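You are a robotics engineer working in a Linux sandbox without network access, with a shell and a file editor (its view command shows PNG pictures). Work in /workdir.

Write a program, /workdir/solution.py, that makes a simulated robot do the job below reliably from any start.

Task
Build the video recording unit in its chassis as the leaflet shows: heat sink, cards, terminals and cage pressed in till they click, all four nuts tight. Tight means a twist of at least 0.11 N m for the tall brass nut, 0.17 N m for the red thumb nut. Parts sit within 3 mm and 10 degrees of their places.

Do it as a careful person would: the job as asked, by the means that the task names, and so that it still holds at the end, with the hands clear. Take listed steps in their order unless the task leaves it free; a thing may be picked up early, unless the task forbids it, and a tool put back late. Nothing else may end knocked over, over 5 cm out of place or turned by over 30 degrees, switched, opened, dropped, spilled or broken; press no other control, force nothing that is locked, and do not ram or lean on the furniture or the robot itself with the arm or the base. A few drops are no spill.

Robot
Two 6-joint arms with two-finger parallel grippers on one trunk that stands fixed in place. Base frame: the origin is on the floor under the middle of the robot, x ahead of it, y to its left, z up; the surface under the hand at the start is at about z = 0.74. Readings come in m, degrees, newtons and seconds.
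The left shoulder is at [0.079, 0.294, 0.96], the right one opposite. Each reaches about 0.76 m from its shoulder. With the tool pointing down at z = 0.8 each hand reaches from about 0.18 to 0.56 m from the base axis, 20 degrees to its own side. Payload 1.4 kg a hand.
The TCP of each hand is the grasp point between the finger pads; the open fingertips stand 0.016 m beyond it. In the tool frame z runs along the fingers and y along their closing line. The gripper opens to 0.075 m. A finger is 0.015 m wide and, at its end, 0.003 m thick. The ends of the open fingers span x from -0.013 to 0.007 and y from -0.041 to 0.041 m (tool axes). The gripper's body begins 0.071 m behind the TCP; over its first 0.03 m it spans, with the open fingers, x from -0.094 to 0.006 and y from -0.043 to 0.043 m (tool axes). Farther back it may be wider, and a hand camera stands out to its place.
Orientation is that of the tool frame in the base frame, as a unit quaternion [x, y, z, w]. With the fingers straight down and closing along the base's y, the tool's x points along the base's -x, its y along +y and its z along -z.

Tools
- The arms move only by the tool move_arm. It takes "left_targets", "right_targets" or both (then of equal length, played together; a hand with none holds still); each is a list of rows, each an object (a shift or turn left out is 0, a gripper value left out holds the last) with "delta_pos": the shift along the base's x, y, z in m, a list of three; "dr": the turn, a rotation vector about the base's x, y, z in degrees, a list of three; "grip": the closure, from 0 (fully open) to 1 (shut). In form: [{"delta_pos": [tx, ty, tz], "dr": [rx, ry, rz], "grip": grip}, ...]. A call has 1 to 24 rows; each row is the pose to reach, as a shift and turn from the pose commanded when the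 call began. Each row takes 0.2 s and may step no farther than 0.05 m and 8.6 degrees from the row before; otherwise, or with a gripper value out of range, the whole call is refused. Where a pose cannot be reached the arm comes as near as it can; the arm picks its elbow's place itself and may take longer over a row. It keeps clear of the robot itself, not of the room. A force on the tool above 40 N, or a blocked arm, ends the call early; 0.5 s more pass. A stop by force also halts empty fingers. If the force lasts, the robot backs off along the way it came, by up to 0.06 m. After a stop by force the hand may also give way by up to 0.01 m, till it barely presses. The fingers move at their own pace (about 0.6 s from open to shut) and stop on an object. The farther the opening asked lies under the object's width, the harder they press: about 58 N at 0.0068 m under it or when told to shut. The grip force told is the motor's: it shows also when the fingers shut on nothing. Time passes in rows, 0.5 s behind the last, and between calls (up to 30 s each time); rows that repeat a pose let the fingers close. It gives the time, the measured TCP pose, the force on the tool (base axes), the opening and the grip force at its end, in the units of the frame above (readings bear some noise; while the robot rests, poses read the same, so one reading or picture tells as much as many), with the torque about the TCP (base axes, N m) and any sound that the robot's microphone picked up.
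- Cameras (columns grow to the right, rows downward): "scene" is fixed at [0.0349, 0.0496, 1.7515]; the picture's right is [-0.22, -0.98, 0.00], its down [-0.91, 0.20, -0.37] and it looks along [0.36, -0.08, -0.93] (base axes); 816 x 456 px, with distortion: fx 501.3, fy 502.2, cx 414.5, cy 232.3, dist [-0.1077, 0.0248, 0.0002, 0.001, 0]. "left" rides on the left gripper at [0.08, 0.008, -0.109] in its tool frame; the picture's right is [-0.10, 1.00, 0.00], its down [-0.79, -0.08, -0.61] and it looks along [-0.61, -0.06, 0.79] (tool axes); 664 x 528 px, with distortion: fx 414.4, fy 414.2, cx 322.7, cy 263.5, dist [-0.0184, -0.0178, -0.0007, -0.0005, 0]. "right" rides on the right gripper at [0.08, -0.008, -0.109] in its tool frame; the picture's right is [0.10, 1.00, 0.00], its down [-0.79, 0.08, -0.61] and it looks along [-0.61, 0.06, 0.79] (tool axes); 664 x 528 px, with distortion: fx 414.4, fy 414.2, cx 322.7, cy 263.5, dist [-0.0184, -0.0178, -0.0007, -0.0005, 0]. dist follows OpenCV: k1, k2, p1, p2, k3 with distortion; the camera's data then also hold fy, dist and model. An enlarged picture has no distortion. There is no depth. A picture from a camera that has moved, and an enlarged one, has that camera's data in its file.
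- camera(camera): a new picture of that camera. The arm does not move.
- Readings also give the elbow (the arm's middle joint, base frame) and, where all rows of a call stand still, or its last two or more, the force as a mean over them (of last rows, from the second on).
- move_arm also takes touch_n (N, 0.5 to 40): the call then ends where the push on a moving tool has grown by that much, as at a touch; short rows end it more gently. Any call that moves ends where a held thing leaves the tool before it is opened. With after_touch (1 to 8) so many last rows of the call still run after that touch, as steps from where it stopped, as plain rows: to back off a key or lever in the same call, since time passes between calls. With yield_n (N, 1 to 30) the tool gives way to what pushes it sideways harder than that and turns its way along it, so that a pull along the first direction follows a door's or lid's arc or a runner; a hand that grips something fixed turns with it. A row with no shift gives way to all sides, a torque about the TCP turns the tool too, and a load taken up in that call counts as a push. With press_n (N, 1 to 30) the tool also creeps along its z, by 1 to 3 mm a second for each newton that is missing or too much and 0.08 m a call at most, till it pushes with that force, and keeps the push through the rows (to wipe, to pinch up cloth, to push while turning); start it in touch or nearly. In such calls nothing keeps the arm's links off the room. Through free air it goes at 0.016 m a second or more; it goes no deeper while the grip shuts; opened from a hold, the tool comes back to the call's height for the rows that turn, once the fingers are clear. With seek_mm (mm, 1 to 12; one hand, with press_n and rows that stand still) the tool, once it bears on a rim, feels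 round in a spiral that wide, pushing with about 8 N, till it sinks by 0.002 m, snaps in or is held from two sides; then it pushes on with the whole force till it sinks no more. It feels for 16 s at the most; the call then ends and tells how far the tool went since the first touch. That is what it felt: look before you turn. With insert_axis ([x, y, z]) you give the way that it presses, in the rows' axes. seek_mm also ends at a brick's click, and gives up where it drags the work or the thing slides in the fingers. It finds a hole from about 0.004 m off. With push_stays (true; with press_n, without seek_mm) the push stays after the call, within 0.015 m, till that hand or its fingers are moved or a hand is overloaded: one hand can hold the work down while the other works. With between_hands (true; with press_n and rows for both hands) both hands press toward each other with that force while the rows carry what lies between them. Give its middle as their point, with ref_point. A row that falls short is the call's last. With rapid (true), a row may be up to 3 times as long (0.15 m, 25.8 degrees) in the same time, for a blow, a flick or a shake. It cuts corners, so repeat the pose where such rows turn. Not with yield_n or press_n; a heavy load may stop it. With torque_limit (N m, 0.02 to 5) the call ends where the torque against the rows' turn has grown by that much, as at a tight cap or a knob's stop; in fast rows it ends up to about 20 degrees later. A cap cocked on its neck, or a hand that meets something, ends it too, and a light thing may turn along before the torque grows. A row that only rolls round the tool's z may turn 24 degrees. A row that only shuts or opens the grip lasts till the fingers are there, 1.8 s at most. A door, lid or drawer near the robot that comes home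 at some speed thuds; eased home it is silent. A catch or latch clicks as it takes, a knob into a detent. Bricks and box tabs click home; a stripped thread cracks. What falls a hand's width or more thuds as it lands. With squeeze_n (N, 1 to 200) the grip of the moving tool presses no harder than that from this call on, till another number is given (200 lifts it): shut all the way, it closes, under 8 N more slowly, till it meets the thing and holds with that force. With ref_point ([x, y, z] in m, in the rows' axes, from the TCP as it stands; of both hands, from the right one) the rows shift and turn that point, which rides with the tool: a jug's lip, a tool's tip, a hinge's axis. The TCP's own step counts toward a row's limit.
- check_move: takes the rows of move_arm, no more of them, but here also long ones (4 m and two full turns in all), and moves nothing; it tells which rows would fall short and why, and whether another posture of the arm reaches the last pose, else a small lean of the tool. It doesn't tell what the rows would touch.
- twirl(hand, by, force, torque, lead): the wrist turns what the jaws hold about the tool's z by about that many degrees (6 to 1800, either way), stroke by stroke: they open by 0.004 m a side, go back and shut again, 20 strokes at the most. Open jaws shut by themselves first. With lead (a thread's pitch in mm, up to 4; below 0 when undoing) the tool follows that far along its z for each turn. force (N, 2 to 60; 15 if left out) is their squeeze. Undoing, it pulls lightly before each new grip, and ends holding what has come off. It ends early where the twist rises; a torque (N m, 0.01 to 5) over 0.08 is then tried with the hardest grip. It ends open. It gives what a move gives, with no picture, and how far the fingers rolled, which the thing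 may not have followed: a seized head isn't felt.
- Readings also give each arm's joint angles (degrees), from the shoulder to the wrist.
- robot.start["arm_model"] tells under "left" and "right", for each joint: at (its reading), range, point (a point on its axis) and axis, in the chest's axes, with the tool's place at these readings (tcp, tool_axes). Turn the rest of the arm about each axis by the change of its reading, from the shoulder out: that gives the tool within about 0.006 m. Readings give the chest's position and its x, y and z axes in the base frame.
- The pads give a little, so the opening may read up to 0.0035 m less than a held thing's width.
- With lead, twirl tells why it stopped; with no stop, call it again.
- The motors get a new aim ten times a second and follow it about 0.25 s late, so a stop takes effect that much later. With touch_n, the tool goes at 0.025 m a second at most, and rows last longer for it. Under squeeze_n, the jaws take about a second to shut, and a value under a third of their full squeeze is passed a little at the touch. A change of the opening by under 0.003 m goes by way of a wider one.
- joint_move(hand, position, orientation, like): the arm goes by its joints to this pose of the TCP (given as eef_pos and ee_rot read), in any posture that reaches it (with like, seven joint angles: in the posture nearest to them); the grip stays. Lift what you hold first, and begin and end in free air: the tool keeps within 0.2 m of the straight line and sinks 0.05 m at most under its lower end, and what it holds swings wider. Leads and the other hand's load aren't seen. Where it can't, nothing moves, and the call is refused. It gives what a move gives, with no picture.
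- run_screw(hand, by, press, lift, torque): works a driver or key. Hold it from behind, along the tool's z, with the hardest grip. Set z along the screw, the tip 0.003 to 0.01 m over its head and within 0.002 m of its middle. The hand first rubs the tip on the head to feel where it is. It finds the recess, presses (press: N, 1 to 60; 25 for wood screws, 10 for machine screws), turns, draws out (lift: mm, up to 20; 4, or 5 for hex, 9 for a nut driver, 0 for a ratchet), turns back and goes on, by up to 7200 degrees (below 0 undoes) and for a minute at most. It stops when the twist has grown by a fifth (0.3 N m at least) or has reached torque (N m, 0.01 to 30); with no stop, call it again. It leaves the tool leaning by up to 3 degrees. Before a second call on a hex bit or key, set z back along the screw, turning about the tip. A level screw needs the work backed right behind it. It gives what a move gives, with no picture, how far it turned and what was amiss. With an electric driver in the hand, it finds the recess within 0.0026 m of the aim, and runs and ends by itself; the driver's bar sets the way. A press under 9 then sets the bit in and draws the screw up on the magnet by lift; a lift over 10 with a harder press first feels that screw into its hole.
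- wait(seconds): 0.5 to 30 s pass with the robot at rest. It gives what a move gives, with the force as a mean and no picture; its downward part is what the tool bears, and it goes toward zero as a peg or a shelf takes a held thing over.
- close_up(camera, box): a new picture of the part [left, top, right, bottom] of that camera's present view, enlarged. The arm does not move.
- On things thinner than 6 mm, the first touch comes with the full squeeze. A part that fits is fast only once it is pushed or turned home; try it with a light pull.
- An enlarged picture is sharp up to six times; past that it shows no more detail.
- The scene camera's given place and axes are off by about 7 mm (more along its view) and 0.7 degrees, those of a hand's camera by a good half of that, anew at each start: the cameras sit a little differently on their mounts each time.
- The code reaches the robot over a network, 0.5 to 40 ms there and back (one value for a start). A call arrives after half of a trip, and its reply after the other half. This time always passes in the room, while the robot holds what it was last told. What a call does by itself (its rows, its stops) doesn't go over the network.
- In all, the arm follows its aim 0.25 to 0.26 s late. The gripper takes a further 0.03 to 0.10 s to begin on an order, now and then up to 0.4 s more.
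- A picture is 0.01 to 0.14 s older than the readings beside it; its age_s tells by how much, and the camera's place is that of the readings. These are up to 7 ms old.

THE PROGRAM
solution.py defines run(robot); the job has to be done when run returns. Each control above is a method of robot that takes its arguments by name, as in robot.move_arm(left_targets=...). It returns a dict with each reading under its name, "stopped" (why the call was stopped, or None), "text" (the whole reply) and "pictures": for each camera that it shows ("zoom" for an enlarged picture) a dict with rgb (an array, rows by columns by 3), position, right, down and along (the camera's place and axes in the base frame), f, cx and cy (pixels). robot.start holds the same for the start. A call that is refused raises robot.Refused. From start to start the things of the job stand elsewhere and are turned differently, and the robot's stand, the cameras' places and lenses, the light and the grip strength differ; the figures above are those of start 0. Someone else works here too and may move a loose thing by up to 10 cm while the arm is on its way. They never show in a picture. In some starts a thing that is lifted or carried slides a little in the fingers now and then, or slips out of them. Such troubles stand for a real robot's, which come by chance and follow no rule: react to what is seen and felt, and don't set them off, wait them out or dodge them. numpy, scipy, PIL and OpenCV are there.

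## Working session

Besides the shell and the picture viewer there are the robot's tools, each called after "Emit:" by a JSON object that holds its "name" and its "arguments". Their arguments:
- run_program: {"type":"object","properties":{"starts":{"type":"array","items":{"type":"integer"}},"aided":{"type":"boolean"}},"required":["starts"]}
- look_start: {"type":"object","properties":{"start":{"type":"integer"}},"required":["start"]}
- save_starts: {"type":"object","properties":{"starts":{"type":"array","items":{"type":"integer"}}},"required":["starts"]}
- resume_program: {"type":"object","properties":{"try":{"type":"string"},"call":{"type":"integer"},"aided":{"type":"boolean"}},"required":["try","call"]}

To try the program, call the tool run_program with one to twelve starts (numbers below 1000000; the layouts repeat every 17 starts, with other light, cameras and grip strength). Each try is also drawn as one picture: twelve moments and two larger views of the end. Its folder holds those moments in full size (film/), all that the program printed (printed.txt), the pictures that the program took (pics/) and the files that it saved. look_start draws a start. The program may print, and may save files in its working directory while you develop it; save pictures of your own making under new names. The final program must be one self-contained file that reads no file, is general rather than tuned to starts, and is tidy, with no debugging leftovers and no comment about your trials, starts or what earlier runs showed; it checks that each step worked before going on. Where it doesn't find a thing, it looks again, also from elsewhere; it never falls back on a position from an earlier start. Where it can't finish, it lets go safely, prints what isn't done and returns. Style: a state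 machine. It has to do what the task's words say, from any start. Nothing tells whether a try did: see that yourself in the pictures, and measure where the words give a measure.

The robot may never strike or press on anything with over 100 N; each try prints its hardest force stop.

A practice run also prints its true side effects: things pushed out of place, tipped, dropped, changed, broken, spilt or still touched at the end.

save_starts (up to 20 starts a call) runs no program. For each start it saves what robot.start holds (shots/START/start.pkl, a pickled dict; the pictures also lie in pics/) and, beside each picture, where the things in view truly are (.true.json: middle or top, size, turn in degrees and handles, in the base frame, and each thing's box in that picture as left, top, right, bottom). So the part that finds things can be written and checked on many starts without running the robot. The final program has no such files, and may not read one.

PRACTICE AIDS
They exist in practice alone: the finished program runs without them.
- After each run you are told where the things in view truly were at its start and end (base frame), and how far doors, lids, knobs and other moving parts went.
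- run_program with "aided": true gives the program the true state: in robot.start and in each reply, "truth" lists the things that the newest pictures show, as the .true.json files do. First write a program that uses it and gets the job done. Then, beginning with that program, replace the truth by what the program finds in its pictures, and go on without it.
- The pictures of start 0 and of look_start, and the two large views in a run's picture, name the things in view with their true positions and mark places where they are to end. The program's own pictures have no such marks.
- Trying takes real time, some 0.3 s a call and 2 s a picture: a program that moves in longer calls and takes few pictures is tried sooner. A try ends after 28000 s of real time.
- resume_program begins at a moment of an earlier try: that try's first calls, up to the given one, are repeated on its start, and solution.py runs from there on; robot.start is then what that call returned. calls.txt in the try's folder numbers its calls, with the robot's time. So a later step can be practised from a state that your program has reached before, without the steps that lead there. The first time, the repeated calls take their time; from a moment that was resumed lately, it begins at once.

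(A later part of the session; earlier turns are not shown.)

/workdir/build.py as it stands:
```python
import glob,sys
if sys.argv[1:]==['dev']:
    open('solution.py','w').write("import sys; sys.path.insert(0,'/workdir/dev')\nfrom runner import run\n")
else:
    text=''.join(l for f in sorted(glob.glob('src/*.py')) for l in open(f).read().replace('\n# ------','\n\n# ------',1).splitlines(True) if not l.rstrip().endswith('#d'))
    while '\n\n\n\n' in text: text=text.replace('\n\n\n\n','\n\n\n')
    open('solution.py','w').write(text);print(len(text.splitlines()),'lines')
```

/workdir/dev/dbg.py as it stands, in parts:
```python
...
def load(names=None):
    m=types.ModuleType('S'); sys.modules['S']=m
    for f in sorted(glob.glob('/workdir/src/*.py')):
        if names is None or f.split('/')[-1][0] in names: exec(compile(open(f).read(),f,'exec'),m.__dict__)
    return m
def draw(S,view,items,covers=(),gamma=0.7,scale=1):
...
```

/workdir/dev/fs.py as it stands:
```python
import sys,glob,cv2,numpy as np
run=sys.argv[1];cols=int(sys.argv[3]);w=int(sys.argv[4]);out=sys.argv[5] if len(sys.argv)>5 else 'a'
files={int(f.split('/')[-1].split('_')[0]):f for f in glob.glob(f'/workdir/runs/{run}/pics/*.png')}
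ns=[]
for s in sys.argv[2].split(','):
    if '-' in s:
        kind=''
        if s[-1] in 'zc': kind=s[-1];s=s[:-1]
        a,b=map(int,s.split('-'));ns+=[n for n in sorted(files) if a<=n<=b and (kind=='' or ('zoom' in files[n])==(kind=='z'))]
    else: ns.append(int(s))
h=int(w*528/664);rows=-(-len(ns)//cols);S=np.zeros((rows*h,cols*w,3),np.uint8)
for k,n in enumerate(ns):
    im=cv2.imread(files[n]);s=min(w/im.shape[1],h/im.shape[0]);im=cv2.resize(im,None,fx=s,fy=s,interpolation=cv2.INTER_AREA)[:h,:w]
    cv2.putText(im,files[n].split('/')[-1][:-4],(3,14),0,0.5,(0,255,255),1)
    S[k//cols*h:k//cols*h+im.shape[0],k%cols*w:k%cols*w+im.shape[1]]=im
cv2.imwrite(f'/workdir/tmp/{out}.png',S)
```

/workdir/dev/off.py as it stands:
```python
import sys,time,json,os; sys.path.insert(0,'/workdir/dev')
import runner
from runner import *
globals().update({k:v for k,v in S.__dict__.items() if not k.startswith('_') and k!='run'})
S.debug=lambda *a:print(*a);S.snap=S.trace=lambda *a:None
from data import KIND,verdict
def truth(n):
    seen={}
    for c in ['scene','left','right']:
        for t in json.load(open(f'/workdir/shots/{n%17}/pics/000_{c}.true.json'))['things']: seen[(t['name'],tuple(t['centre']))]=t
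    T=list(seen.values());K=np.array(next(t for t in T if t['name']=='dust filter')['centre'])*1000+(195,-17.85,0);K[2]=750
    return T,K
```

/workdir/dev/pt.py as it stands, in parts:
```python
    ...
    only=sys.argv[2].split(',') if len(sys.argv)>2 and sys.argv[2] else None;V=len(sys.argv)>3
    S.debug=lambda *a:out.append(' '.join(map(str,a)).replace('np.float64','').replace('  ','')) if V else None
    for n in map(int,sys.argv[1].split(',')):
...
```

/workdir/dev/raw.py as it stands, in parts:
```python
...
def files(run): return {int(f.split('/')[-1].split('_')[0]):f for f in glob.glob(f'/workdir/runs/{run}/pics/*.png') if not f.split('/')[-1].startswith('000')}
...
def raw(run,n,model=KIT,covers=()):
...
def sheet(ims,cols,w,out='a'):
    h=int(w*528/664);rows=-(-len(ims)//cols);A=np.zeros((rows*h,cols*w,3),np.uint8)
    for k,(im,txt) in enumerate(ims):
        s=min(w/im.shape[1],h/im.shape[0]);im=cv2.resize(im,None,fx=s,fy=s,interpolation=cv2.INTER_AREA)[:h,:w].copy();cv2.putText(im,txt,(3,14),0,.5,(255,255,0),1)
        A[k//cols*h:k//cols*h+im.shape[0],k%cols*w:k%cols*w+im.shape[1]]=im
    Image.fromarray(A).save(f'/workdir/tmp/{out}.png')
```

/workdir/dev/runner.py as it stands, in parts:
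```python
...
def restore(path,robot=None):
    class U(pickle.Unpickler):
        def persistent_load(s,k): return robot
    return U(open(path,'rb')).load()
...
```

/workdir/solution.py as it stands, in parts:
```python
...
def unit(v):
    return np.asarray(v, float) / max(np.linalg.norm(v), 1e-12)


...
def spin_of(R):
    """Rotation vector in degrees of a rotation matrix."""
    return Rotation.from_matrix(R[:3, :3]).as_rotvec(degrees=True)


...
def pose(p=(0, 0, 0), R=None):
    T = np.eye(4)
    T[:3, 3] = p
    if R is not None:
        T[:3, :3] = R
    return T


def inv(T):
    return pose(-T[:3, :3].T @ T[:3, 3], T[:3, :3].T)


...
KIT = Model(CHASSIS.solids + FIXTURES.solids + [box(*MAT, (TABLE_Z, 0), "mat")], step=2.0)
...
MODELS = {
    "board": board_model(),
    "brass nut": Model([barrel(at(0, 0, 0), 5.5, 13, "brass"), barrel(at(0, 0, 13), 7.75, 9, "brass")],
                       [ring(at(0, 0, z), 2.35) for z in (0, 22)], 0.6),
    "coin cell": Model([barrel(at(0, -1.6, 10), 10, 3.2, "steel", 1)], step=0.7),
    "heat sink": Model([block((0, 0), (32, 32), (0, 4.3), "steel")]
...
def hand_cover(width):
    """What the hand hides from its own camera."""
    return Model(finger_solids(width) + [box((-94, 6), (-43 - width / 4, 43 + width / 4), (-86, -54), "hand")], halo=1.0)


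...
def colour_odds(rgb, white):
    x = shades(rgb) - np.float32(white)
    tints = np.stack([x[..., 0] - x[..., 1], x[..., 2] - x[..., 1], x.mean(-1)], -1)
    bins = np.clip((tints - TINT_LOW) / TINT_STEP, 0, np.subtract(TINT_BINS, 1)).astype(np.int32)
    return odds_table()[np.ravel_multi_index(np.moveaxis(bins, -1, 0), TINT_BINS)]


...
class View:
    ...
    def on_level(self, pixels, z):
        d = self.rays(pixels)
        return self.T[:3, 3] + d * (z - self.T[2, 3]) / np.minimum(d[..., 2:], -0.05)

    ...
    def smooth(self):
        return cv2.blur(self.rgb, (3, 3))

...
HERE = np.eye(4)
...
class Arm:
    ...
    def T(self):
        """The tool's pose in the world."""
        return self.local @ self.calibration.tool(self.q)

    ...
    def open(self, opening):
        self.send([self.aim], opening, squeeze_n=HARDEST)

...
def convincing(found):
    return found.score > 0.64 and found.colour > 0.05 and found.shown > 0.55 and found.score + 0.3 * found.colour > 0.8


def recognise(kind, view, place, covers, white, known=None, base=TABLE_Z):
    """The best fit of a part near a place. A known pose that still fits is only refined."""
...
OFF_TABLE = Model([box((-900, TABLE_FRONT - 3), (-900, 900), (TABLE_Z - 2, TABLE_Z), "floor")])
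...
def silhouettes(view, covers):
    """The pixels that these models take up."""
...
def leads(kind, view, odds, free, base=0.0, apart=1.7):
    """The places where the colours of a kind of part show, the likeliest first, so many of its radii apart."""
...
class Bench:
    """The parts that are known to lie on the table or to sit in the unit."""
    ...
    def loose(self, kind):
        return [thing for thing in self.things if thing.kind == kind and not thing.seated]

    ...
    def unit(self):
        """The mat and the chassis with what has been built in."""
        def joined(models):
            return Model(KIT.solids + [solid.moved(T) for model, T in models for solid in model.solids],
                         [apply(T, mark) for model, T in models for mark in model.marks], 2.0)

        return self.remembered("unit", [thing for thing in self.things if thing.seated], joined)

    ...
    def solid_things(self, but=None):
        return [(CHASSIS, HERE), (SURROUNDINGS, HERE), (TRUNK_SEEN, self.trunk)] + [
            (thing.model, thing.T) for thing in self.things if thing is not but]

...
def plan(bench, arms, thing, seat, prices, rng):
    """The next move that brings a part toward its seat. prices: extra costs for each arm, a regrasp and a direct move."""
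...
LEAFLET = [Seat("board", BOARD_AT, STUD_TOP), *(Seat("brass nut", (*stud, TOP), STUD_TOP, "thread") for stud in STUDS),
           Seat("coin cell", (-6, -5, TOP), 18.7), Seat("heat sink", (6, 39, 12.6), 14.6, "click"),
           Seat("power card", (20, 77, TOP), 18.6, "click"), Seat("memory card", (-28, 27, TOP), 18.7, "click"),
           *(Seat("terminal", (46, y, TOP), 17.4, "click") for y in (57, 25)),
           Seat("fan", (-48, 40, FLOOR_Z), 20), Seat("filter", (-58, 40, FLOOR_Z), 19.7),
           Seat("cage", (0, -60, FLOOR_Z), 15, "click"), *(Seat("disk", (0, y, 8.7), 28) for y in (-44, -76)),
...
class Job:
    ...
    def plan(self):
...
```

View /workdir/tmp/a.png

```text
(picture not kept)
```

```bash
cd /workdir; cat src/f_arm.py src/e_world.py src/g_motion.py
```

```text
# --------------------------------------------------------------------------------------------------------- arm

STIFFNESS = np.radians([80.0, 80, 80, 10, 10, 10]) * 1000
FRICTION = np.array([0.15, 0.46, 0.27, 0.22, 0.18, 0.22])
SCATTER = np.array([0.12, 0.2, 0.4, 0.35, 0.17, 0.17])
ROW_SHIFT, ROW_TURN, ROWS, HARDEST = 47.0, 8.2, 24, 200

# What is learnt of an arm: joint offsets, how three joints bend, the kit's shift and turn, the tool's shift and turn.
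USUAL_BEND = (0.6, 0.0, 0.85)
ERROR_SPREAD = np.array([1, 1.5, 1.5, 3, 3, 4, 0.5, 0.4, 0.5, 15, 15, 8, 0.6, 0.6, 1, 0.7, 0.7, 0.7, 0.3, 0.3, 0.3])
KIT_NEAR = np.array([535.0, 0.0, 750.0])
UNEXPLAINED = np.diag(np.r_[0.7, 0.7, 0.7, 0.18, 0.18, 0.18] ** 2)


def difference(A, B):
    """The shift of the origin and the turn that lead from pose B to pose A."""
    return np.r_[A[:3, 3] - B[:3, 3], spin_of(A[:3, :3] @ B[:3, :3].T)]


def displaced(T, step):
    """The pose that differs from T by that much."""
    return pose(T[:3, 3] + step[:3], spin(step[3:]) @ T[:3, :3])


class Trouble(Exception):
    """A step did not go as planned."""


class Calibration:
    """Where the tool truly is in the world for given joint readings, learnt from sightings of the kit."""

    def __init__(self, side, kit):
        self.side, self.sightings = side, []
        self.guess = np.r_[np.zeros(6), USUAL_BEND, kit[:3, 3] - KIT_NEAR, spin_of(kit), np.zeros(6)]
        self.errors, self.spread = self.guess, np.diag(ERROR_SPREAD ** 2)

    @staticmethod
    def frames(errors):
        return pose(KIT_NEAR + errors[9:12], spin(errors[12:15])), pose(errors[15:18], spin(errors[18:21]))

    @staticmethod
    def bend(q, errors):
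        lever = np.sin(np.radians(np.cumsum(q[..., 1:4], -1)))
        extra = np.zeros(np.shape(q)) + errors[:6]
        extra[..., 1:4] += errors[6:9] * (lever - (0.5, 0.9, 0.3))
        return extra

    def tool(self, q, errors=None):
        errors = self.errors if errors is None else errors
        kit, tip = self.frames(errors)
        return inv(kit) @ chain(self.side, q + self.bend(q, errors))[0] @ tip

    def readings(self, T):
        """The joint readings at which the tool is at these world poses."""
        kit, tip = self.frames(self.errors)
        true = joints(self.side, kit @ T @ inv(tip))
        q = true - self.bend(true - self.errors[:6], self.errors)
        q[..., 2] = np.where(true[..., 2] < STRAIGHTEST + 1, np.minimum(true[..., 2], q[..., 2]), q[..., 2])
        return q

    def rates(self, q):
        here = self.tool(q)
        return np.array([difference(self.tool(q, self.errors + d), here) for d in 0.1 * np.eye(len(self.errors))]).T / 0.1

    def doubt(self, q):
        """The covariance of the tool's pose."""
        J = self.rates(q)
        return J @ self.spread @ J.T + UNEXPLAINED

    def learn(self, q, T, info):
        """Takes in a sighting of the tool at T. One that disagrees with all the others counts for little."""
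        noise = 4 * np.linalg.inv(info + trust(100, 30)) + UNEXPLAINED
        self.sightings = self.sightings[:12] + self.sightings[12:][-45:] + [[q, T, noise, None]]
        for _ in range(4 if len(self.sightings) < 6 else 1):
            for sighting in self.sightings:
                if len(self.sightings) < 6 or sighting[3] is None:
                    sighting[3] = self.rates(sighting[0])
            misses = np.array([difference(T, self.tool(q)) for q, T, _, _ in self.sightings])
            noises, J = (np.array([sighting[k] for sighting in self.sightings]) for k in (2, 3))
            for again in range(4):
                JW = J.transpose(0, 2, 1) @ np.linalg.inv(noises)
                self.spread = np.linalg.inv(np.diag(ERROR_SPREAD ** -2) + (JW @ J).sum(0))
                step = self.spread @ ((self.guess - self.errors) / ERROR_SPREAD ** 2 + np.einsum("kij,kj->i", JW, misses))
                rest = (misses - J @ step)[..., None]
                odd = (rest * np.linalg.solve(noises - J @ self.spread @ J.transpose(0, 2, 1), rest)).sum((1, 2))
                if len(odd) < 4 or odd.max() < 35:
                    break
                noises[odd.argmax()] *= 30
            self.errors = self.errors + step


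class Arm:
    """One arm. aim is the pose last commanded and read the pose last read, both in the base frame.
    The aim is reckoned so that the tool comes to it with its load; sag is what the load takes."""

    def __init__(self, robot, side, kit):
        self.robot, self.side = robot, side
        self.calibration = Calibration(side, kit)
        self.local = HERE
        self.note(robot.start)
        self.aim = self.read
        self.told_mount = inv(self.read) @ View(robot.start["pictures"][side]).told
        self.mount = self.told_mount
        self.opening, self.load, self.anchor = WIDEST, None, None
        self.heard, self.whites, self.wary = "", [], 0.0
        self.sag, self.slipped = np.zeros(6), False

    def call(self, control, **arguments):
        reply = getattr(self.robot, control)(**arguments)
        self.heard += str(reply.get("heard") or "")
        return reply

    def note(self, reply):
        def value(name):
            return np.asarray(reply[f"{self.side}_{name}"], float)

        self.read = pose(1000 * value("eef_pos"), Rotation.from_quat(value("ee_rot")).as_matrix())
        self.q, self.width = joints(self.side, self.read), 1000 * float(value("width"))
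        self.force, self.moment, self.squeeze = value("force"), value("moment"), float(value("gripper_force"))

    def steady(self):
        """Reads the pose anew till two readings agree."""
        for _ in range(3):
            before = self.read
            self.note(self.call("wait", seconds=0.5))
            if gap(before, self.read)[0] < 1.5:
                break
            debug("UNSTEADY", self.side, (self.q - joints(self.side, before)).round(1), difference(self.read, before).round(1))  #d

    @property
    def T(self):
        """The tool's pose in the world."""
        return self.local @ self.calibration.tool(self.q)

    @property
    def kit(self):
        """The world's pose in the base frame."""
        return Calibration.frames(self.calibration.errors)[0]

    @property
    def known(self):
        return len(self.calibration.sightings) >= 3 and len(self.whites) > 0

    @property
    def white(self):
        """The shades in which the hand's camera shows the mat."""
        return np.median(self.whites, 0)

    def readings(self, T):
        return self.calibration.readings(inv(self.local) @ T)

    def reach(self, poses):
        """The leeway that the joints and the trunk leave at these world poses; negative where the arm cannot go."""
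        q = self.readings(poses)
        spare = leeway(q)
        some = spare > 0
        if some.any():
            spare[some] = np.minimum(spare[some], 2 * (trunk_room(self.side, q[some]) - self.wary) - 2.5)
        return spare

    def shell(self):
        """The hand with what it holds."""
        hand = hand_shell(self.side, self.width)
        if self.load is None:
            return hand
        return np.vstack([hand, shell_of(apply(self.load.T, self.load.model.skin), 0)])

    def cover(self):
        """What hides things from the hand's camera."""
        T = self.T
        return [(hand_cover(round(self.width * 2) / 2), T)] + ([(self.load.model, T @ self.load.T)] if self.load else [])

    def send(self, aims, openings=None, checked=True, **options):
        """Plays the aims as rows, each with its opening of the fingers. Tells whether they all ran.
        If checked, a surprising reading at their end is taken again."""
        openings = np.clip(np.broadcast_to(self.opening if openings is None else openings, len(aims)), 0, WIDEST)
        self.opening, lag = float(openings[-1]), difference(self.read, self.aim)
        for k in range(0, len(aims), ROWS):
            steps = [difference(T, self.aim) for T in aims[k:k + ROWS]]
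            rows = [{"delta_pos": (s[:3] / 1000).tolist(), "dr": s[3:].tolist(), "grip": float(1 - opening / WIDEST)}
                    for s, opening in zip(steps, openings[k:])]
            reply = self.call("move_arm", **{self.side + "_targets": rows}, **options)
            self.note(reply)
            self.wary = min(self.wary + 3 * ("robot's body" in reply["text"]), 9)
            trace(self, aims[k:k + ROWS])  #d
            self.aim, self.slipped = aims[k:k + ROWS][-1], "left the tool" in reply["text"]
            if reply["stopped"] or "out of reach" in reply["text"]:
                self.steady()
                self.aim, self.sag = self.read, self.sag * (not reply["stopped"])
                return False
        if checked and np.linalg.norm((difference(self.read, self.aim) - lag)[:3]) > 5:
            self.steady()
        return True

    def follow(self, legs):
        """Moves the aim straight in joint space through the postures of each leg, easing in and out of the legs."""
        aims, start = [], joints(self.side, self.aim)
        for leg in legs:
            corners = np.vstack([start, leg])
            fine = np.vstack([corners[:1]] + [np.linspace(a, b, 7)[1:] for a, b in zip(corners, corners[1:])])
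            poses = [chain(self.side, q)[0] for q in fine]
            run = np.cumsum([0] + [max(d / ROW_SHIFT, a / ROW_TURN, 1e-6) for d, a in map(gap, poses, poses[1:])])
            size = run[-1] * 1.03
            count = int(np.ceil(size + min(size, 2) / 2))
            speeds = np.minimum(np.minimum(np.arange(count), np.arange(count)[::-1]) / 2 + 0.5, 1)
            marks = run[-1] * np.cumsum(speeds) / speeds.sum()
            aims += [chain(self.side, q)[0] for q in np.array([np.interp(marks, run, column) for column in fine.T]).T]
            start = corners[-1]
        return self.send(aims + aims[-1:])

    def posture(self, T, force=(0, 0, 0), point=(0, 0, 0)):
        """The joint aims that hold the tool at T while a point of it pushes with a force (N)."""
        q = bent(self.readings(T), STRAIGHTEST)
        J = jacobian(self.side, q, apply(chain(self.side, q)[0], point))
        return q + np.degrees(J[:3]).T @ force / STIFFNESS

    def rows(self, postures, lead=1.0):
        """The aims that lead through joint aims, each joint led by that share of its friction."""
        postures, aims = np.array(postures), [self.aim]
        earlier = np.vstack([np.tile(self.q, (4, 1)), postures])[:len(postures)]
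        for q in postures + lead * FRICTION * np.tanh((postures - earlier) / SCATTER):
            last, goal = aims[-1], chain(self.side, q)[0]
            count = int(max(np.divide(gap(last, goal), (ROW_SHIFT, ROW_TURN)))) + 1
            aims += [blend(last, goal, (k + 1) / count) for k in range(count)]
        return aims[1:]

    def steer(self, postures, lead=1.0, rest=1, checked=True):
        """Plays joint aims and then rests for some rows. Tells whether they all ran."""
        aims = self.rows(postures, lead)
        return self.send(aims + aims[-1:] * rest, checked=checked)

    def glide(self, goals, step=6.0, point=(0, 0, 0), force=(0, 0, 0)):
        """Moves a point of the tool straight from pose to pose, by about step mm a row."""
        postures = []
        for start, goal in zip([self.T, *goals], goals):
            count = int(max(np.divide(gap(start, goal, point), (step, step)))) + 1
            postures += [self.posture(blend(start, goal, (k + 1) / count, point), force, point) for k in range(count)]
        if not self.steer(postures):
            raise Trouble("the arm was stopped")

    def miss(self, T, point=(0, 0, 0)):
        return apply(T, point) - apply(self.T, point)

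    def shift_aim(self, miss):
        self.aim, self.sag = displaced(self.aim, miss), self.sag + miss * (self.load is not None)

    def learn_aim(self, T):
        """In free air, what the tool misses of a pose beyond its scatter is owed to the load or to a stop."""
        q = bent(self.readings(T), STRAIGHTEST)
        share = 0.95 - 0.85 * np.exp(-np.sum(((q - self.q) / SCATTER) ** 2) / 40)
        miss = share * difference(self.read, chain(self.side, q)[0])
        self.shift_aim(miss)
        return miss

    def unload(self):
        self.shift_aim(-self.sag)
        self.load = None

    def settle(self, T, within=(1.5, 1.5, 2.5), tries=3, point=(0, 0, 0)):
        """Glides to a pose in free air, again till it is there."""
        learnt = np.zeros(6)
        for again in range(tries):
            before = self.miss(T, point)
            self.glide([T], 8.0, point)
            miss = self.miss(T, point)
            held_back = again and np.hypot(*miss[:2]) > max(9, 0.7 * np.hypot(*before[:2]), miss[2])
            if held_back or max(before[2], miss[2]) < -20:
                self.shift_aim(-learnt)
                raise Trouble("something is in the hand's way")
            learnt += self.learn_aim(T)
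            debug(f"   settle {miss.round(1)} {gap(T, self.T)[1]:.1f}")  #d
            if (np.abs(miss) < within).all() and gap(T, self.T)[1] < 1.0:
                break

    def open(self, opening):
        self.send([self.aim], opening, squeeze_n=HARDEST)

    def close(self, force=HARDEST):
        self.send([self.aim], 0, squeeze_n=force)

    def frame_round(self, points, least=110):
        """The corners of the part of the camera's view that shows some world points."""
        q = apply(inv(self.T @ self.mount), points)
        pixels = HAND_CENTRE + HAND_FOCUS * q[:, :2] / np.maximum(q[:, 2:], 1)
        half = HAND_SIZE / 2 * np.clip((np.ptp(pixels, axis=0) / HAND_SIZE).max(), least / HAND_SIZE[0], 1)
        middle = np.clip((pixels.min(0) + pixels.max(0)) / 2, half, HAND_SIZE - half)
        return np.r_[middle - half, middle + half].round().astype(int).tolist()

    def picture(self, points=None):
        """A picture of the hand's camera at rest, enlarged to these world points if any are given."""
        for again in range(3):
            if points is None:
                view = View(self.call("camera", camera=self.side)["pictures"][self.side])
            else:
                view = View(self.call("close_up", camera=self.side, box=self.frame_round(points))["pictures"]["zoom"])
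            if gap(view.told, self.read @ self.told_mount)[0] < 1.3 + again:
                break
            debug("MOVED", self.side, difference(view.told, self.read @ self.told_mount).round(1))  #d
            self.steady()
        view.T = self.T @ self.mount
        return view

# ------------------------------------------------------------------------------------------------- free space

GRID_LOW, GRID_SIZE = np.array([-620, -700]), np.array([960, 1400])
RINGS = (0, 1, 2, 3, 5, 8, 12, 18)
HERE = np.eye(4)


def stamp(heights, model, T):
    """Raises a height map (tenths of a mm, one cell for each mm) to the top of a model."""
    for solid in model.solids:
        corners = apply(T, solid.corners)[:, :2] - GRID_LOW
        low, high = (np.clip(np.round(v).astype(int), 0, GRID_SIZE) for v in (corners.min(0), corners.max(0) + 1))
        x, y = np.ogrid[low[0]:high[0], low[1]:high[1]]
        top, bottom = np.full((x.size, y.size), 1e3), -1e3
        for a, b, c, d in solid.planes @ inv(T):
            level = -(a * (x + GRID_LOW[0]) + b * (y + GRID_LOW[1]) + d - 0.3 * np.hypot(a, b))
            if c >= -1e-6:
                top = np.minimum(top, level / max(c, 1e-6))
            else:
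                bottom = np.maximum(bottom, level / c)
        window = heights[low[0]:high[0], low[1]:high[1]]
        window[:] = np.maximum(window, np.where(top > bottom, 10 * top, -1e4))


@functools.cache
def bare_heights():
    heights = np.full(GRID_SIZE, 10 * TABLE_Z, np.int16)
    heights[:int(TABLE_FRONT) - GRID_LOW[0] - 15] = -2000
    stamp(heights, KIT, HERE)
    stamp(heights, SURROUNDINGS, HERE)
    return heights


def ground(points):
    """The height of the mat or the table at these places."""
    x, y = np.asarray(points)[..., 0], np.asarray(points)[..., 1]
    return np.where((x > MAT[0][0]) & (x < MAT[0][1]) & (y > MAT[1][0]) & (y < MAT[1][1]), 0.0, TABLE_Z)


class Relief:
    """The highest thing within each of some distances from every place on the table."""

    def __init__(self, things, alone=False):
        heights = np.zeros(GRID_SIZE, np.int16) if alone else bare_heights().copy()
        for model, T in things:
            stamp(heights, model, T)
        levels = [heights]
        for r in range(1, RINGS[-1] + 1):
            heights = cv2.dilate(heights, cv2.getStructuringElement((cv2.MORPH_CROSS, cv2.MORPH_RECT)[r % 2], (3, 3)))
            if r in RINGS:
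                levels.append(heights)
        self.levels = cv2.merge(levels).reshape(-1, len(RINGS))

    @staticmethod
    def cells(points):
        x, y = (np.clip(points[..., k] + (0.5 - GRID_LOW[k]), 0, GRID_SIZE[k] - 1).astype(np.int32) for k in (0, 1))
        return x * GRID_SIZE[1] + y

    def height(self, points, ring=0):
        return self.levels[self.cells(points), ring] / 10

    def clearance(self, points):
        """How far points are from the nearest thing, up to the widest ring; negative under a surface."""
        over = points[..., 2:].astype(np.float32) - np.float32(0.1) * self.levels.take(self.cells(points), 0)
        nearest = np.minimum(over[..., 0], RINGS[-1])
        for k in range(1, len(RINGS)):
            nearest = np.minimum(nearest, np.maximum(over[..., k], RINGS[k - 1] + 0.5))
        return nearest

    def room(self, poses, shell):
        """The least clearance, beyond their allowances, of a shell's points at each of a stack of poses."""
        result = [np.zeros(0)]
        count = max(60000 // len(shell), 1)
        for k in range(0, len(poses), count):
            T = np.asarray(poses[k:k + count], np.float32)
            points = shell[:, :3] @ T[:, :3, :3].transpose(0, 2, 1) + T[:, None, :3, 3]
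            result.append((self.clearance(points) - shell[:, 3]).min(1))
        return np.concatenate(result)

    def shows(self, eye, points):
        """Whether points are in plain sight from the eye."""
        way = eye - points
        probes = points + np.arange(12, 160, 7)[:, None, None] * way
        return (self.height(probes, 2) < probes[..., 2]).all(0)


def surface(solids, spacing):
    """Points spread over the faces of solids."""
    points = []
    for solid in solids:
        for a, b, c in solid.corners[ConvexHull(solid.corners).simplices]:
            n = int(2 * max(np.linalg.norm(b - a), np.linalg.norm(c - a)) / spacing) + 1
            u, v = np.array([(i, j) for i in range(n + 1) for j in range(n + 1 - i)]).T[..., None] / n
            points.append(a + u * (b - a) + v * (c - a))
    ridges = along([ridge for solid in solids for ridge in solid.ridges()], spacing)[0]
    points = np.vstack([ridges, *points])
    first = np.unique(np.floor(points / spacing), axis=0, return_index=True)[1]
    return np.vstack([solid.corners for solid in solids] + [points[first]])


def shell_of(points, allowance):
    return np.c_[points, np.broadcast_to(allowance, len(points))].astype(np.float32)


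@functools.cache
def hand_parts(side, rough):
    """Points on one finger and on the rest of the hand, each with the clearance that it needs at the least."""
    finger, body = finger_solids(0)[len(FINGER) - 1:], body_solids(side)
    if rough:
        points = [np.unique(np.vstack([s.corners for s in solids]), axis=0) for solids in (finger[:4], body[:1] + body[3:])]
        points[0] = np.vstack([points[0], along([r for s in finger[:4] for r in s.ridges() if np.ptp(r[:, 2]) > 1], 9)[0]])
    else:
        points = [np.vstack([surface(finger[:2], 3), surface(finger[2:], 7)]), surface(body, 9)]
    return [shell_of(p, np.interp(-p[:, 2], (-16, 0, 15, 60, 200), (0, 0.3, 1.5, 3.5, 6))) for p in points]


def hand_shell(side, width, rough=False):
    """Points on the hand, with its fingers at one opening or at each of several."""
    finger, body = hand_parts(side, rough)
    finger = np.vstack([finger + np.float32([0, each / 2, 0, 0]) for each in np.atleast_1d(width)])
    return np.vstack([finger, finger * np.float32([1, -1, 1, 1]), body])


def swept_shell(side, width):
    """The hand with its fingers anywhere between an opening and the widest one."""
    return hand_shell(side, np.linspace(width, WIDEST, 2 + int(max(WIDEST - width, 0) // 12)))

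# ------------------------------------------------------------------------------------------------------ motion

PARK = np.array([45.0, -5, 95, 75, 0, 0])
TRANSIT_ROOM, TRUNK_BERTH, LEEWAY, SMALL_PARTS_TOP = 11.0, 25.0, 2.5, 40.0


def raised(arm, q, height, leaning):
    """The posture that holds the tool so much higher, or as near to that as the joints allow.
    If leaning is asked for, the tool leans rather than leaves the vertical line."""
    if height <= 0:
        return q
    T, margin = shifted(arm.local @ arm.calibration.tool(q), height * Z), LEEWAY + np.linalg.norm(arm.sag[:3]) / 5
    T = within_reach(arm, T, foot_of(arm, T)) if leaning else T
    return np.clip(bent(arm.readings(T), STRETCHED), JOINT_LOW + margin, JOINT_HIGH - margin)


def passage(arm, relief, shell, a, b, floor=-np.inf, berth=-np.inf):
    """The least room that the hand has on the straight way between two postures, also over a level floor.
    The way comes no nearer to the trunk than its ends do, or than the berth if one is given."""
    count = int(np.abs((b - a) * (1, 1, 0.7, 0.5, 0.4, 0.3)).sum() / 1.6) + 2
    trunk = trunk_room(arm.side, np.linspace(a, b, count))
    if trunk.min() < max(min(arm.wary + 2, trunk[0] - 0.5, trunk[-1] - 0.5), berth):
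        return -np.inf
    poses = np.array([arm.local @ arm.calibration.tool(q) for q in np.linspace(a, b, count)])
    return min(relief.room(poses, shell).min(), (poses[:, 2, :3] @ shell[:, :3].T + poses[:, 2, 3:]).min() - floor)


def route(arm, relief, goal):
    """Postures that lead to the goal: up, across and down, as low as there is room."""
    shell, ends = arm.shell(), (arm.q, goal)
    poses = np.array([arm.local @ arm.calibration.tool(q) for q in ends])
    tight = np.minimum(relief.room(poses, shell), 2) - 2.5
    floor = SMALL_PARTS_TOP if np.linalg.norm(poses[0, :2, 3] - poses[1, :2, 3]) > 70 else -np.inf
    inner = [np.r_[q[0] * share + PARK[0] * SIDES[arm.side] * (1 - share), PARK[1:4], q[4:] * share]
             for share in (1, 0.6) for q in [(arm.q + goal) / 2]]
    levels = (-np.inf, 50, 75, 100, 125, 150, 175, 210, 250)
    berths = (TRUNK_BERTH, -np.inf)[int(np.abs(goal - arm.q).max() < 10):]
    for berth, middle, leaning, level in itertools.product(berths, [None] + inner, (False, True), levels):
        up, down = ([raised(arm, q, h, leaning) for h in np.linspace(0, lift, 2 + int(lift // 60))] if lift > 0 else [q]
                    for q, lift in zip(ends, np.maximum(level - poses[:, 2, 3], 0)))
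        across = [up[-1], down[-1]] if middle is None else [up[-1], middle, down[-1]]
        legs = [(across, TRANSIT_ROOM, (floor, berth)), (up, tight[0], ()), (down, tight[1], ())]
        if all(passage(arm, relief, shell, a, b, *more) >= least for leg, least, more in legs for a, b in zip(leg, leg[1:])):
            return [leg for leg in (up[1:], across[1:], down[-2::-1]) if leg]
    raise Trouble("no free way for the arm")


def travel(arm, relief, goal):
    """Takes the arm to a posture or a world pose."""
    goal = goal if goal.ndim == 1 else bent(arm.readings(goal), STRAIGHTEST)
    if np.abs(goal - arm.q).max() > 0.8 and not arm.follow(route(arm, relief, goal)):
        raise Trouble("the arm was stopped on its way")


def vantages(arm, targets, distances, rng, slant=45):
    """Tool poses that the arm can take and from which its camera sees a target just past the fingertips."""
    count = len(targets)
    sight = arm.mount[:3, :3] @ unit([0, -0.22, 1])
    facing = np.degrees(np.arctan2(*(targets[:, :2] + KIT_NEAR[:2] - SHOULDER[:2] * (1, SIDES[arm.side])).T[::-1]))
    R = (Rotation.from_rotvec(np.outer(facing + rng.uniform(-120, 120, count), Z), degrees=True)
         * Rotation.from_rotvec(np.outer(angle(sight, Z) - rng.uniform(0, slant, count), Y), degrees=True)
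         * Rotation.from_matrix(DOWN)
         * Rotation.from_rotvec(np.outer(rng.uniform(-50, 50, count), sight), degrees=True)).as_matrix()
    poses = np.tile(HERE, (count, 1, 1))
    poses[:, :3, :3] = R
    poses[:, :3, 3] = targets - R @ arm.mount[:3, 3] - rng.uniform(*distances, (count, 1)) * (R @ sight)
    return poses[arm.reach(poses) > 2 * LEEWAY]


@functools.lru_cache(16)
def open_sky(side, width):
    """Which directions (every fourth pixel) the hand leaves free for its camera, with a margin."""
    eye = at(80, 8 * SIDES[side], -109)
    R = spin(5.7 * SIDES[side] * Z) @ spin(-37.6 * Y) @ spin(90 * Z)
    pixels = np.stack(np.meshgrid(*(np.arange(2, n, 4) for n in HAND_SIZE)), -1)
    rays = np.dstack([(pixels - HAND_CENTRE) / HAND_FOCUS, np.ones(pixels.shape[:2])]) @ R.T
    return ~hand_cover(width).hides(eye, eye + 300 * rays.reshape(-1, 3), 3.0).reshape(pixels.shape[:2])


def in_picture(arm, poses, points):
    """For each tool pose and each point: whether the hand's camera sees it past the fingers."""
    camera = poses @ arm.told_mount
    q = (points - camera[:, None, :3, 3]) @ camera[:, :3, :3]
    pixels = HAND_CENTRE + HAND_FOCUS * q[..., :2] / np.maximum(q[..., 2:], 1)
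    inside = ((pixels > 20) & (pixels < HAND_SIZE - 20)).all(-1)
    u, v = np.moveaxis(np.clip(pixels, 0, HAND_SIZE - 1).astype(int) // 4, -1, 0)
    return inside & open_sky(arm.side, round(arm.width))[v, u]
```

```bash
cd /workdir; python build.py dev >/dev/null; cat > tmp/c2.py <<'E'
import sys; sys.path.insert(0,'/workdir/dev')
from raw import *
from builtins import print
run='032_start116';ims=[]
job=restore('runs/030_start99/states/0726_next_step.pkl');a=job.arms['left']
for t in job.bench.things: print(t.kind,t.T[:3,3].round(),t.seated)
def hand(v,arm): return [(hand_cover(75.0),v.T@inv(arm.told_mount))]
v0,w,s,side=raw(run,14);v,w,s,side=raw(run,15);print(s)
cov=hand(v0,a);b=Bench(pose((560,-62.85,750)))
taken=silhouettes(v0,[*cov,(OFF_TABLE,HERE),*b.solid_things()])
for place in leads('lid',v0,colour_odds(v0.smooth(),w),~taken)[:2]:
    covers=cov+b.covers(v.T[:3,3],place,1.5*MODELS['lid'].radius)
    f=recognise('lid',v,place,covers,w);print(place,'%.2f c%.2f s%.2f'%(f.score,f.colour,f.shown),f.T[:3,3].round(1),spin_of(f.T).round())
    ims.append((draw(S,v,[(MODELS['lid'],f.T)],covers),'%.2f'%f.score))
ims.append((v0.rgb,'14'))
sheet(ims,3,500)
E
python tmp/c2.py; cp tmp/final_032.py solution.py
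```

```text
disk [-160. -157.    0.] False
disk [-160. -222.    0.] False
cage [-198.  -79.   -0.] False
lid [   8. -224.   -0.] False
red nut [-266. -324.   -7.] False
red nut [-142. -319.    1.] False
board [10. 35. 10.] True
brass nut [30. -5. 12.] True
brass nut [-24.  75.  12.] True
coin cell [-6. -5. 12.] True
heat sink [ 6. 39. 13.] True
power card [20. 77. 12.] True
memory card [-28.  27.  12.] True
terminal [46. 57. 12.] True
terminal [46. 25. 12.] True
fan [-48.  40.   6.] True
filter [-58.  40.   6.] True
0.46983233010616304
[  12.5 -140.    40. ] 0.53 c0.78 s0.80 [   7.4 -203.2    0. ] [  -0.   -0. -180.]
```

View /workdir/tmp/a.png

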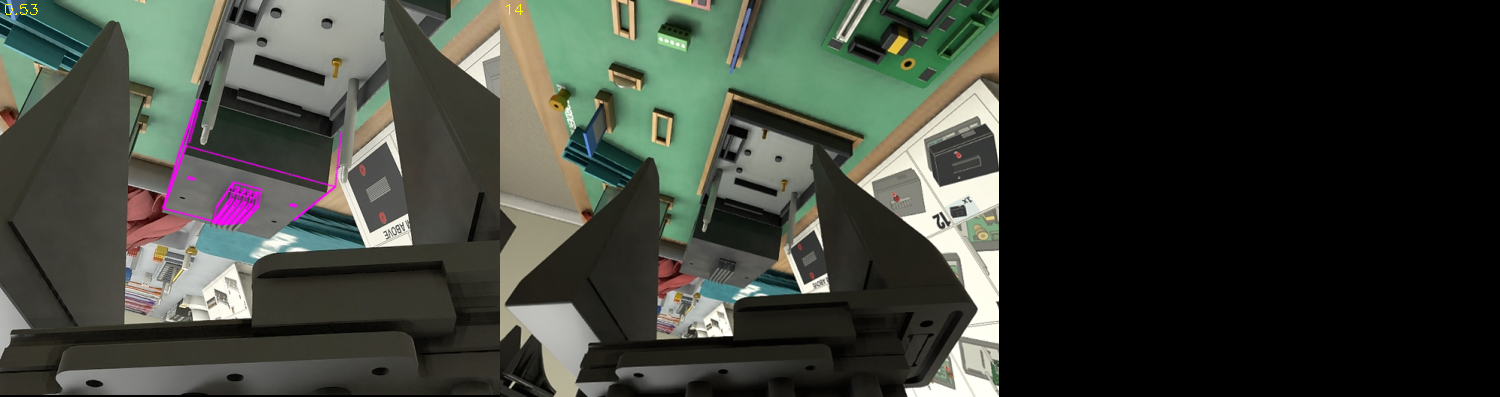

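```bash
cd /workdir; python build.py dev >/dev/null; cat > tmp/c3.py <<'E'
import sys; sys.path.insert(0,'/workdir/dev')
from raw import *
from builtins import print
import resource
S.debug=lambda *a:print('   ',*a)
job=restore('runs/030_start99/states/0726_next_step.pkl');b=job.bench;lid=b.loose('lid')[0];cage=b.loose('cage')[0]
v0,w,s,side=raw('032_start116',14);e=v0.T[:3,3]-lid.middle;print('eye',e.round(),np.linalg.norm(e),unit(e)[2])
for y in (-224,-203,-190,-180):
    lid.T[1,3]=y;t0=time.time()
    c,m=plan(b,job.arms,cage,LEAFLET[11],dict(left=0,right=.7,regrasp=6,direct=0,delay=1),np.random.default_rng(0))
    print(y,c,m and (m.side,m.onto),'%.0fs'%(time.time()-t0),resource.getrusage(0).ru_maxrss//1000,'MB',flush=True)
E
python tmp/c3.py 2>&1 | sed 's/np.float64//g'; cp tmp/final_032.py solution.py
```

```text
eye [-82. 534. 199.] 576.0834348253192 0.3459214439820163
      direct 1.8; pick [(1.0), (1.4)] seat [(15.1), (0.4)]
-224 1.7995921171968448 ('right', 'seat') 2s 181 MB
      direct 1.8; pick [(1.0), (1.4)] seat [(15.1), (0.4)]
-203 1.7995921171968448 ('right', 'seat') 0s 181 MB
      direct 1.8; pick [(1.0), (1.4)] seat [(15.1), (0.4)]
-190 1.7995921171968448 ('right', 'seat') 0s 181 MB
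      direct 1.8; pick [(1.0), (1.4)] seat [inf, (0.4)]
-180 1.7995921171968448 ('right', 'seat') 0s 181 MB
```

```bash
cd /workdir; ls runs/032_start121/pics | grep png | sed 's/.png//' | tr '\n' ' ' | sed 's/_left/L/g;s/_right/R/g;s/_zoom/z/g' | cut -c1-2500;  python dev/fs.py 032_start121 375-450 7 215 a
```

```text
000L 000R 000_scene 004z 006z 009L 011L 014L 015z 016z 017z 018z 020z 021z 025L 026z 027z 030L 031z 032z 033z 037z 039z 042R 044R 047R 050R 051z 052z 054z 059R 062R 063z 067L 068z 081L 082z 096R 097z 108R 109z 111R 112z 118R 119z 129R 130z 134R 135z 146R 147z 149R 150z 157R 158z 169R 170z 172R 173z 396R 397z 401L 402z 417L 418z 420L 421z 423L 424z 427L 429L 433L 435L 438R 439z 440z 442R 444R 446R 447z 451L 452z 454L 455z 457L 460L 462L 464L 466L 467z 468z 472R 474R 477L 478z 481L 484L 486L 488L 491R 495L 497L 499L 501L 502z 503z 504z 507R 509R 513L 517L 519L 521L 524R 527R 
```

View /workdir/tmp/a.png

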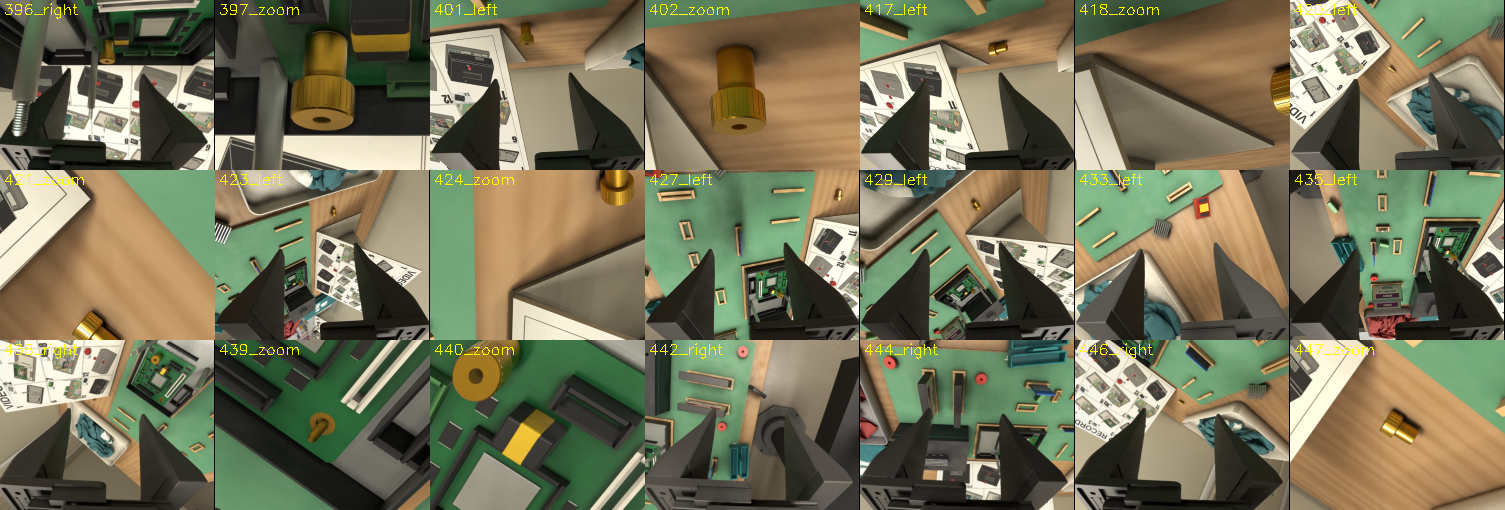

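```bash
cd /workdir; python build.py dev >/dev/null; cat > tmp/c2.py <<'E'
import sys; sys.path.insert(0,'/workdir/dev')
from raw import *
from builtins import print
run='032_start116';ims=[]
job=restore('runs/030_start99/states/0726_next_step.pkl');a=job.arms['left']
def hand(v,arm): return [(hand_cover(75.0),v.T@inv(arm.told_mount))]
F=files(run)
for n in (15,16):
    v0,w,s,side=raw(run,14,KIT);v,w,s,side=raw(run,n);j=json.load(open(F[n][:-3]+'json'));print(n,s,v.f,v.centre,v.size,{k:j[k] for k in j if k not in('position','right','down','along')})
    cov=hand(v0,a);b=Bench(pose((560,-62.85,750)))
    mid=v.on_level(v.size/2.,33);print('centre on level',mid)
    for place in [mid,(12.5,-140,33),(10,-110,33),(10,-170,33),(10,-200,33),(10,-240,33)]:
        place=np.array(place,float)
        covers=cov+b.covers(v.T[:3,3],place,1.5*MODELS['lid'].radius)
        f=recognise('lid',v,place,covers,w);print(place.round(),'%.2f c%.2f s%.2f'%(f.score,f.colour,f.shown),f.T[:3,3].round(1),spin_of(f.T).round(),convincing(f),flush=True)
        ims.append((draw(S,v,[(MODELS['lid'],f.T)],covers),'%.2f'%f.score))
sheet(ims,4,380)
E
python tmp/c2.py; cp tmp/final_032.py solution.py
```

```text
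15 0.46983233010616304 688.4 [355.1 117.7] [664 524] {'f': 688.4, 'cx': 355.1, 'cy': 117.7, 'age_s': 0.038}
centre on level [  35.13 -282.7    33.  ]
[  35. -283.   33.] 0.77 c0.83 s0.85 [   7.7 -224.3   -0.4] [-0.  0. -0.] True
[  12. -140.   33.] 0.54 c0.77 s0.78 [   7.5 -198.6   -0.1] [-0.  0.  0.] False
[  10. -110.   33.] 0.34 c0.68 s0.75 [  38.1 -190.6    0.1] [ 0.  0. 90.] False
[  10. -170.   33.] 0.77 c0.83 s0.85 [   7.6 -222.1   -0.1] [-0.  0. -0.] True
[  10. -200.   33.] 0.78 c0.83 s0.85 [   7.6 -222.7   -0.2] [-0.  0. -0.] True
[  10. -240.   33.] 0.77 c0.83 s0.85 [   7.6 -222.4   -0.1] [-0.  0. -0.] True
16 0.5387402737136131 433.8 [287.  289.2] [664 524] {'f': 433.8, 'cx': 287.0, 'cy': 289.2, 'age_s': 0.028}
centre on level [ 6.95 30.17 33.  ]
[ 7. 30. 33.] 0.30 c0.54 s0.68 [-0.2 16.4 52.5] [-41.  10.  -2.] False
[  12. -140.   33.] 0.49 c0.78 s0.80 [   7.7 -200.3    0.1] [-0.  0.  0.] False
[  10. -110.   33.] 0.30 c0.66 s0.73 [ 36.5 -97.3  28.2] [ -6.  -9. -90.] False
[  10. -170.   33.] 0.68 c0.83 s0.87 [   7.9 -223.3   -0. ] [  -0.   -0. -180.] True
[  10. -200.   33.] 0.71 c0.84 s0.87 [   7.8 -223.8   -0. ] [-0.  0. -0.] True
[  10. -240.   33.] 0.71 c0.84 s0.87 [   7.8 -223.6    0. ] [-0.  0. -0.] True
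```

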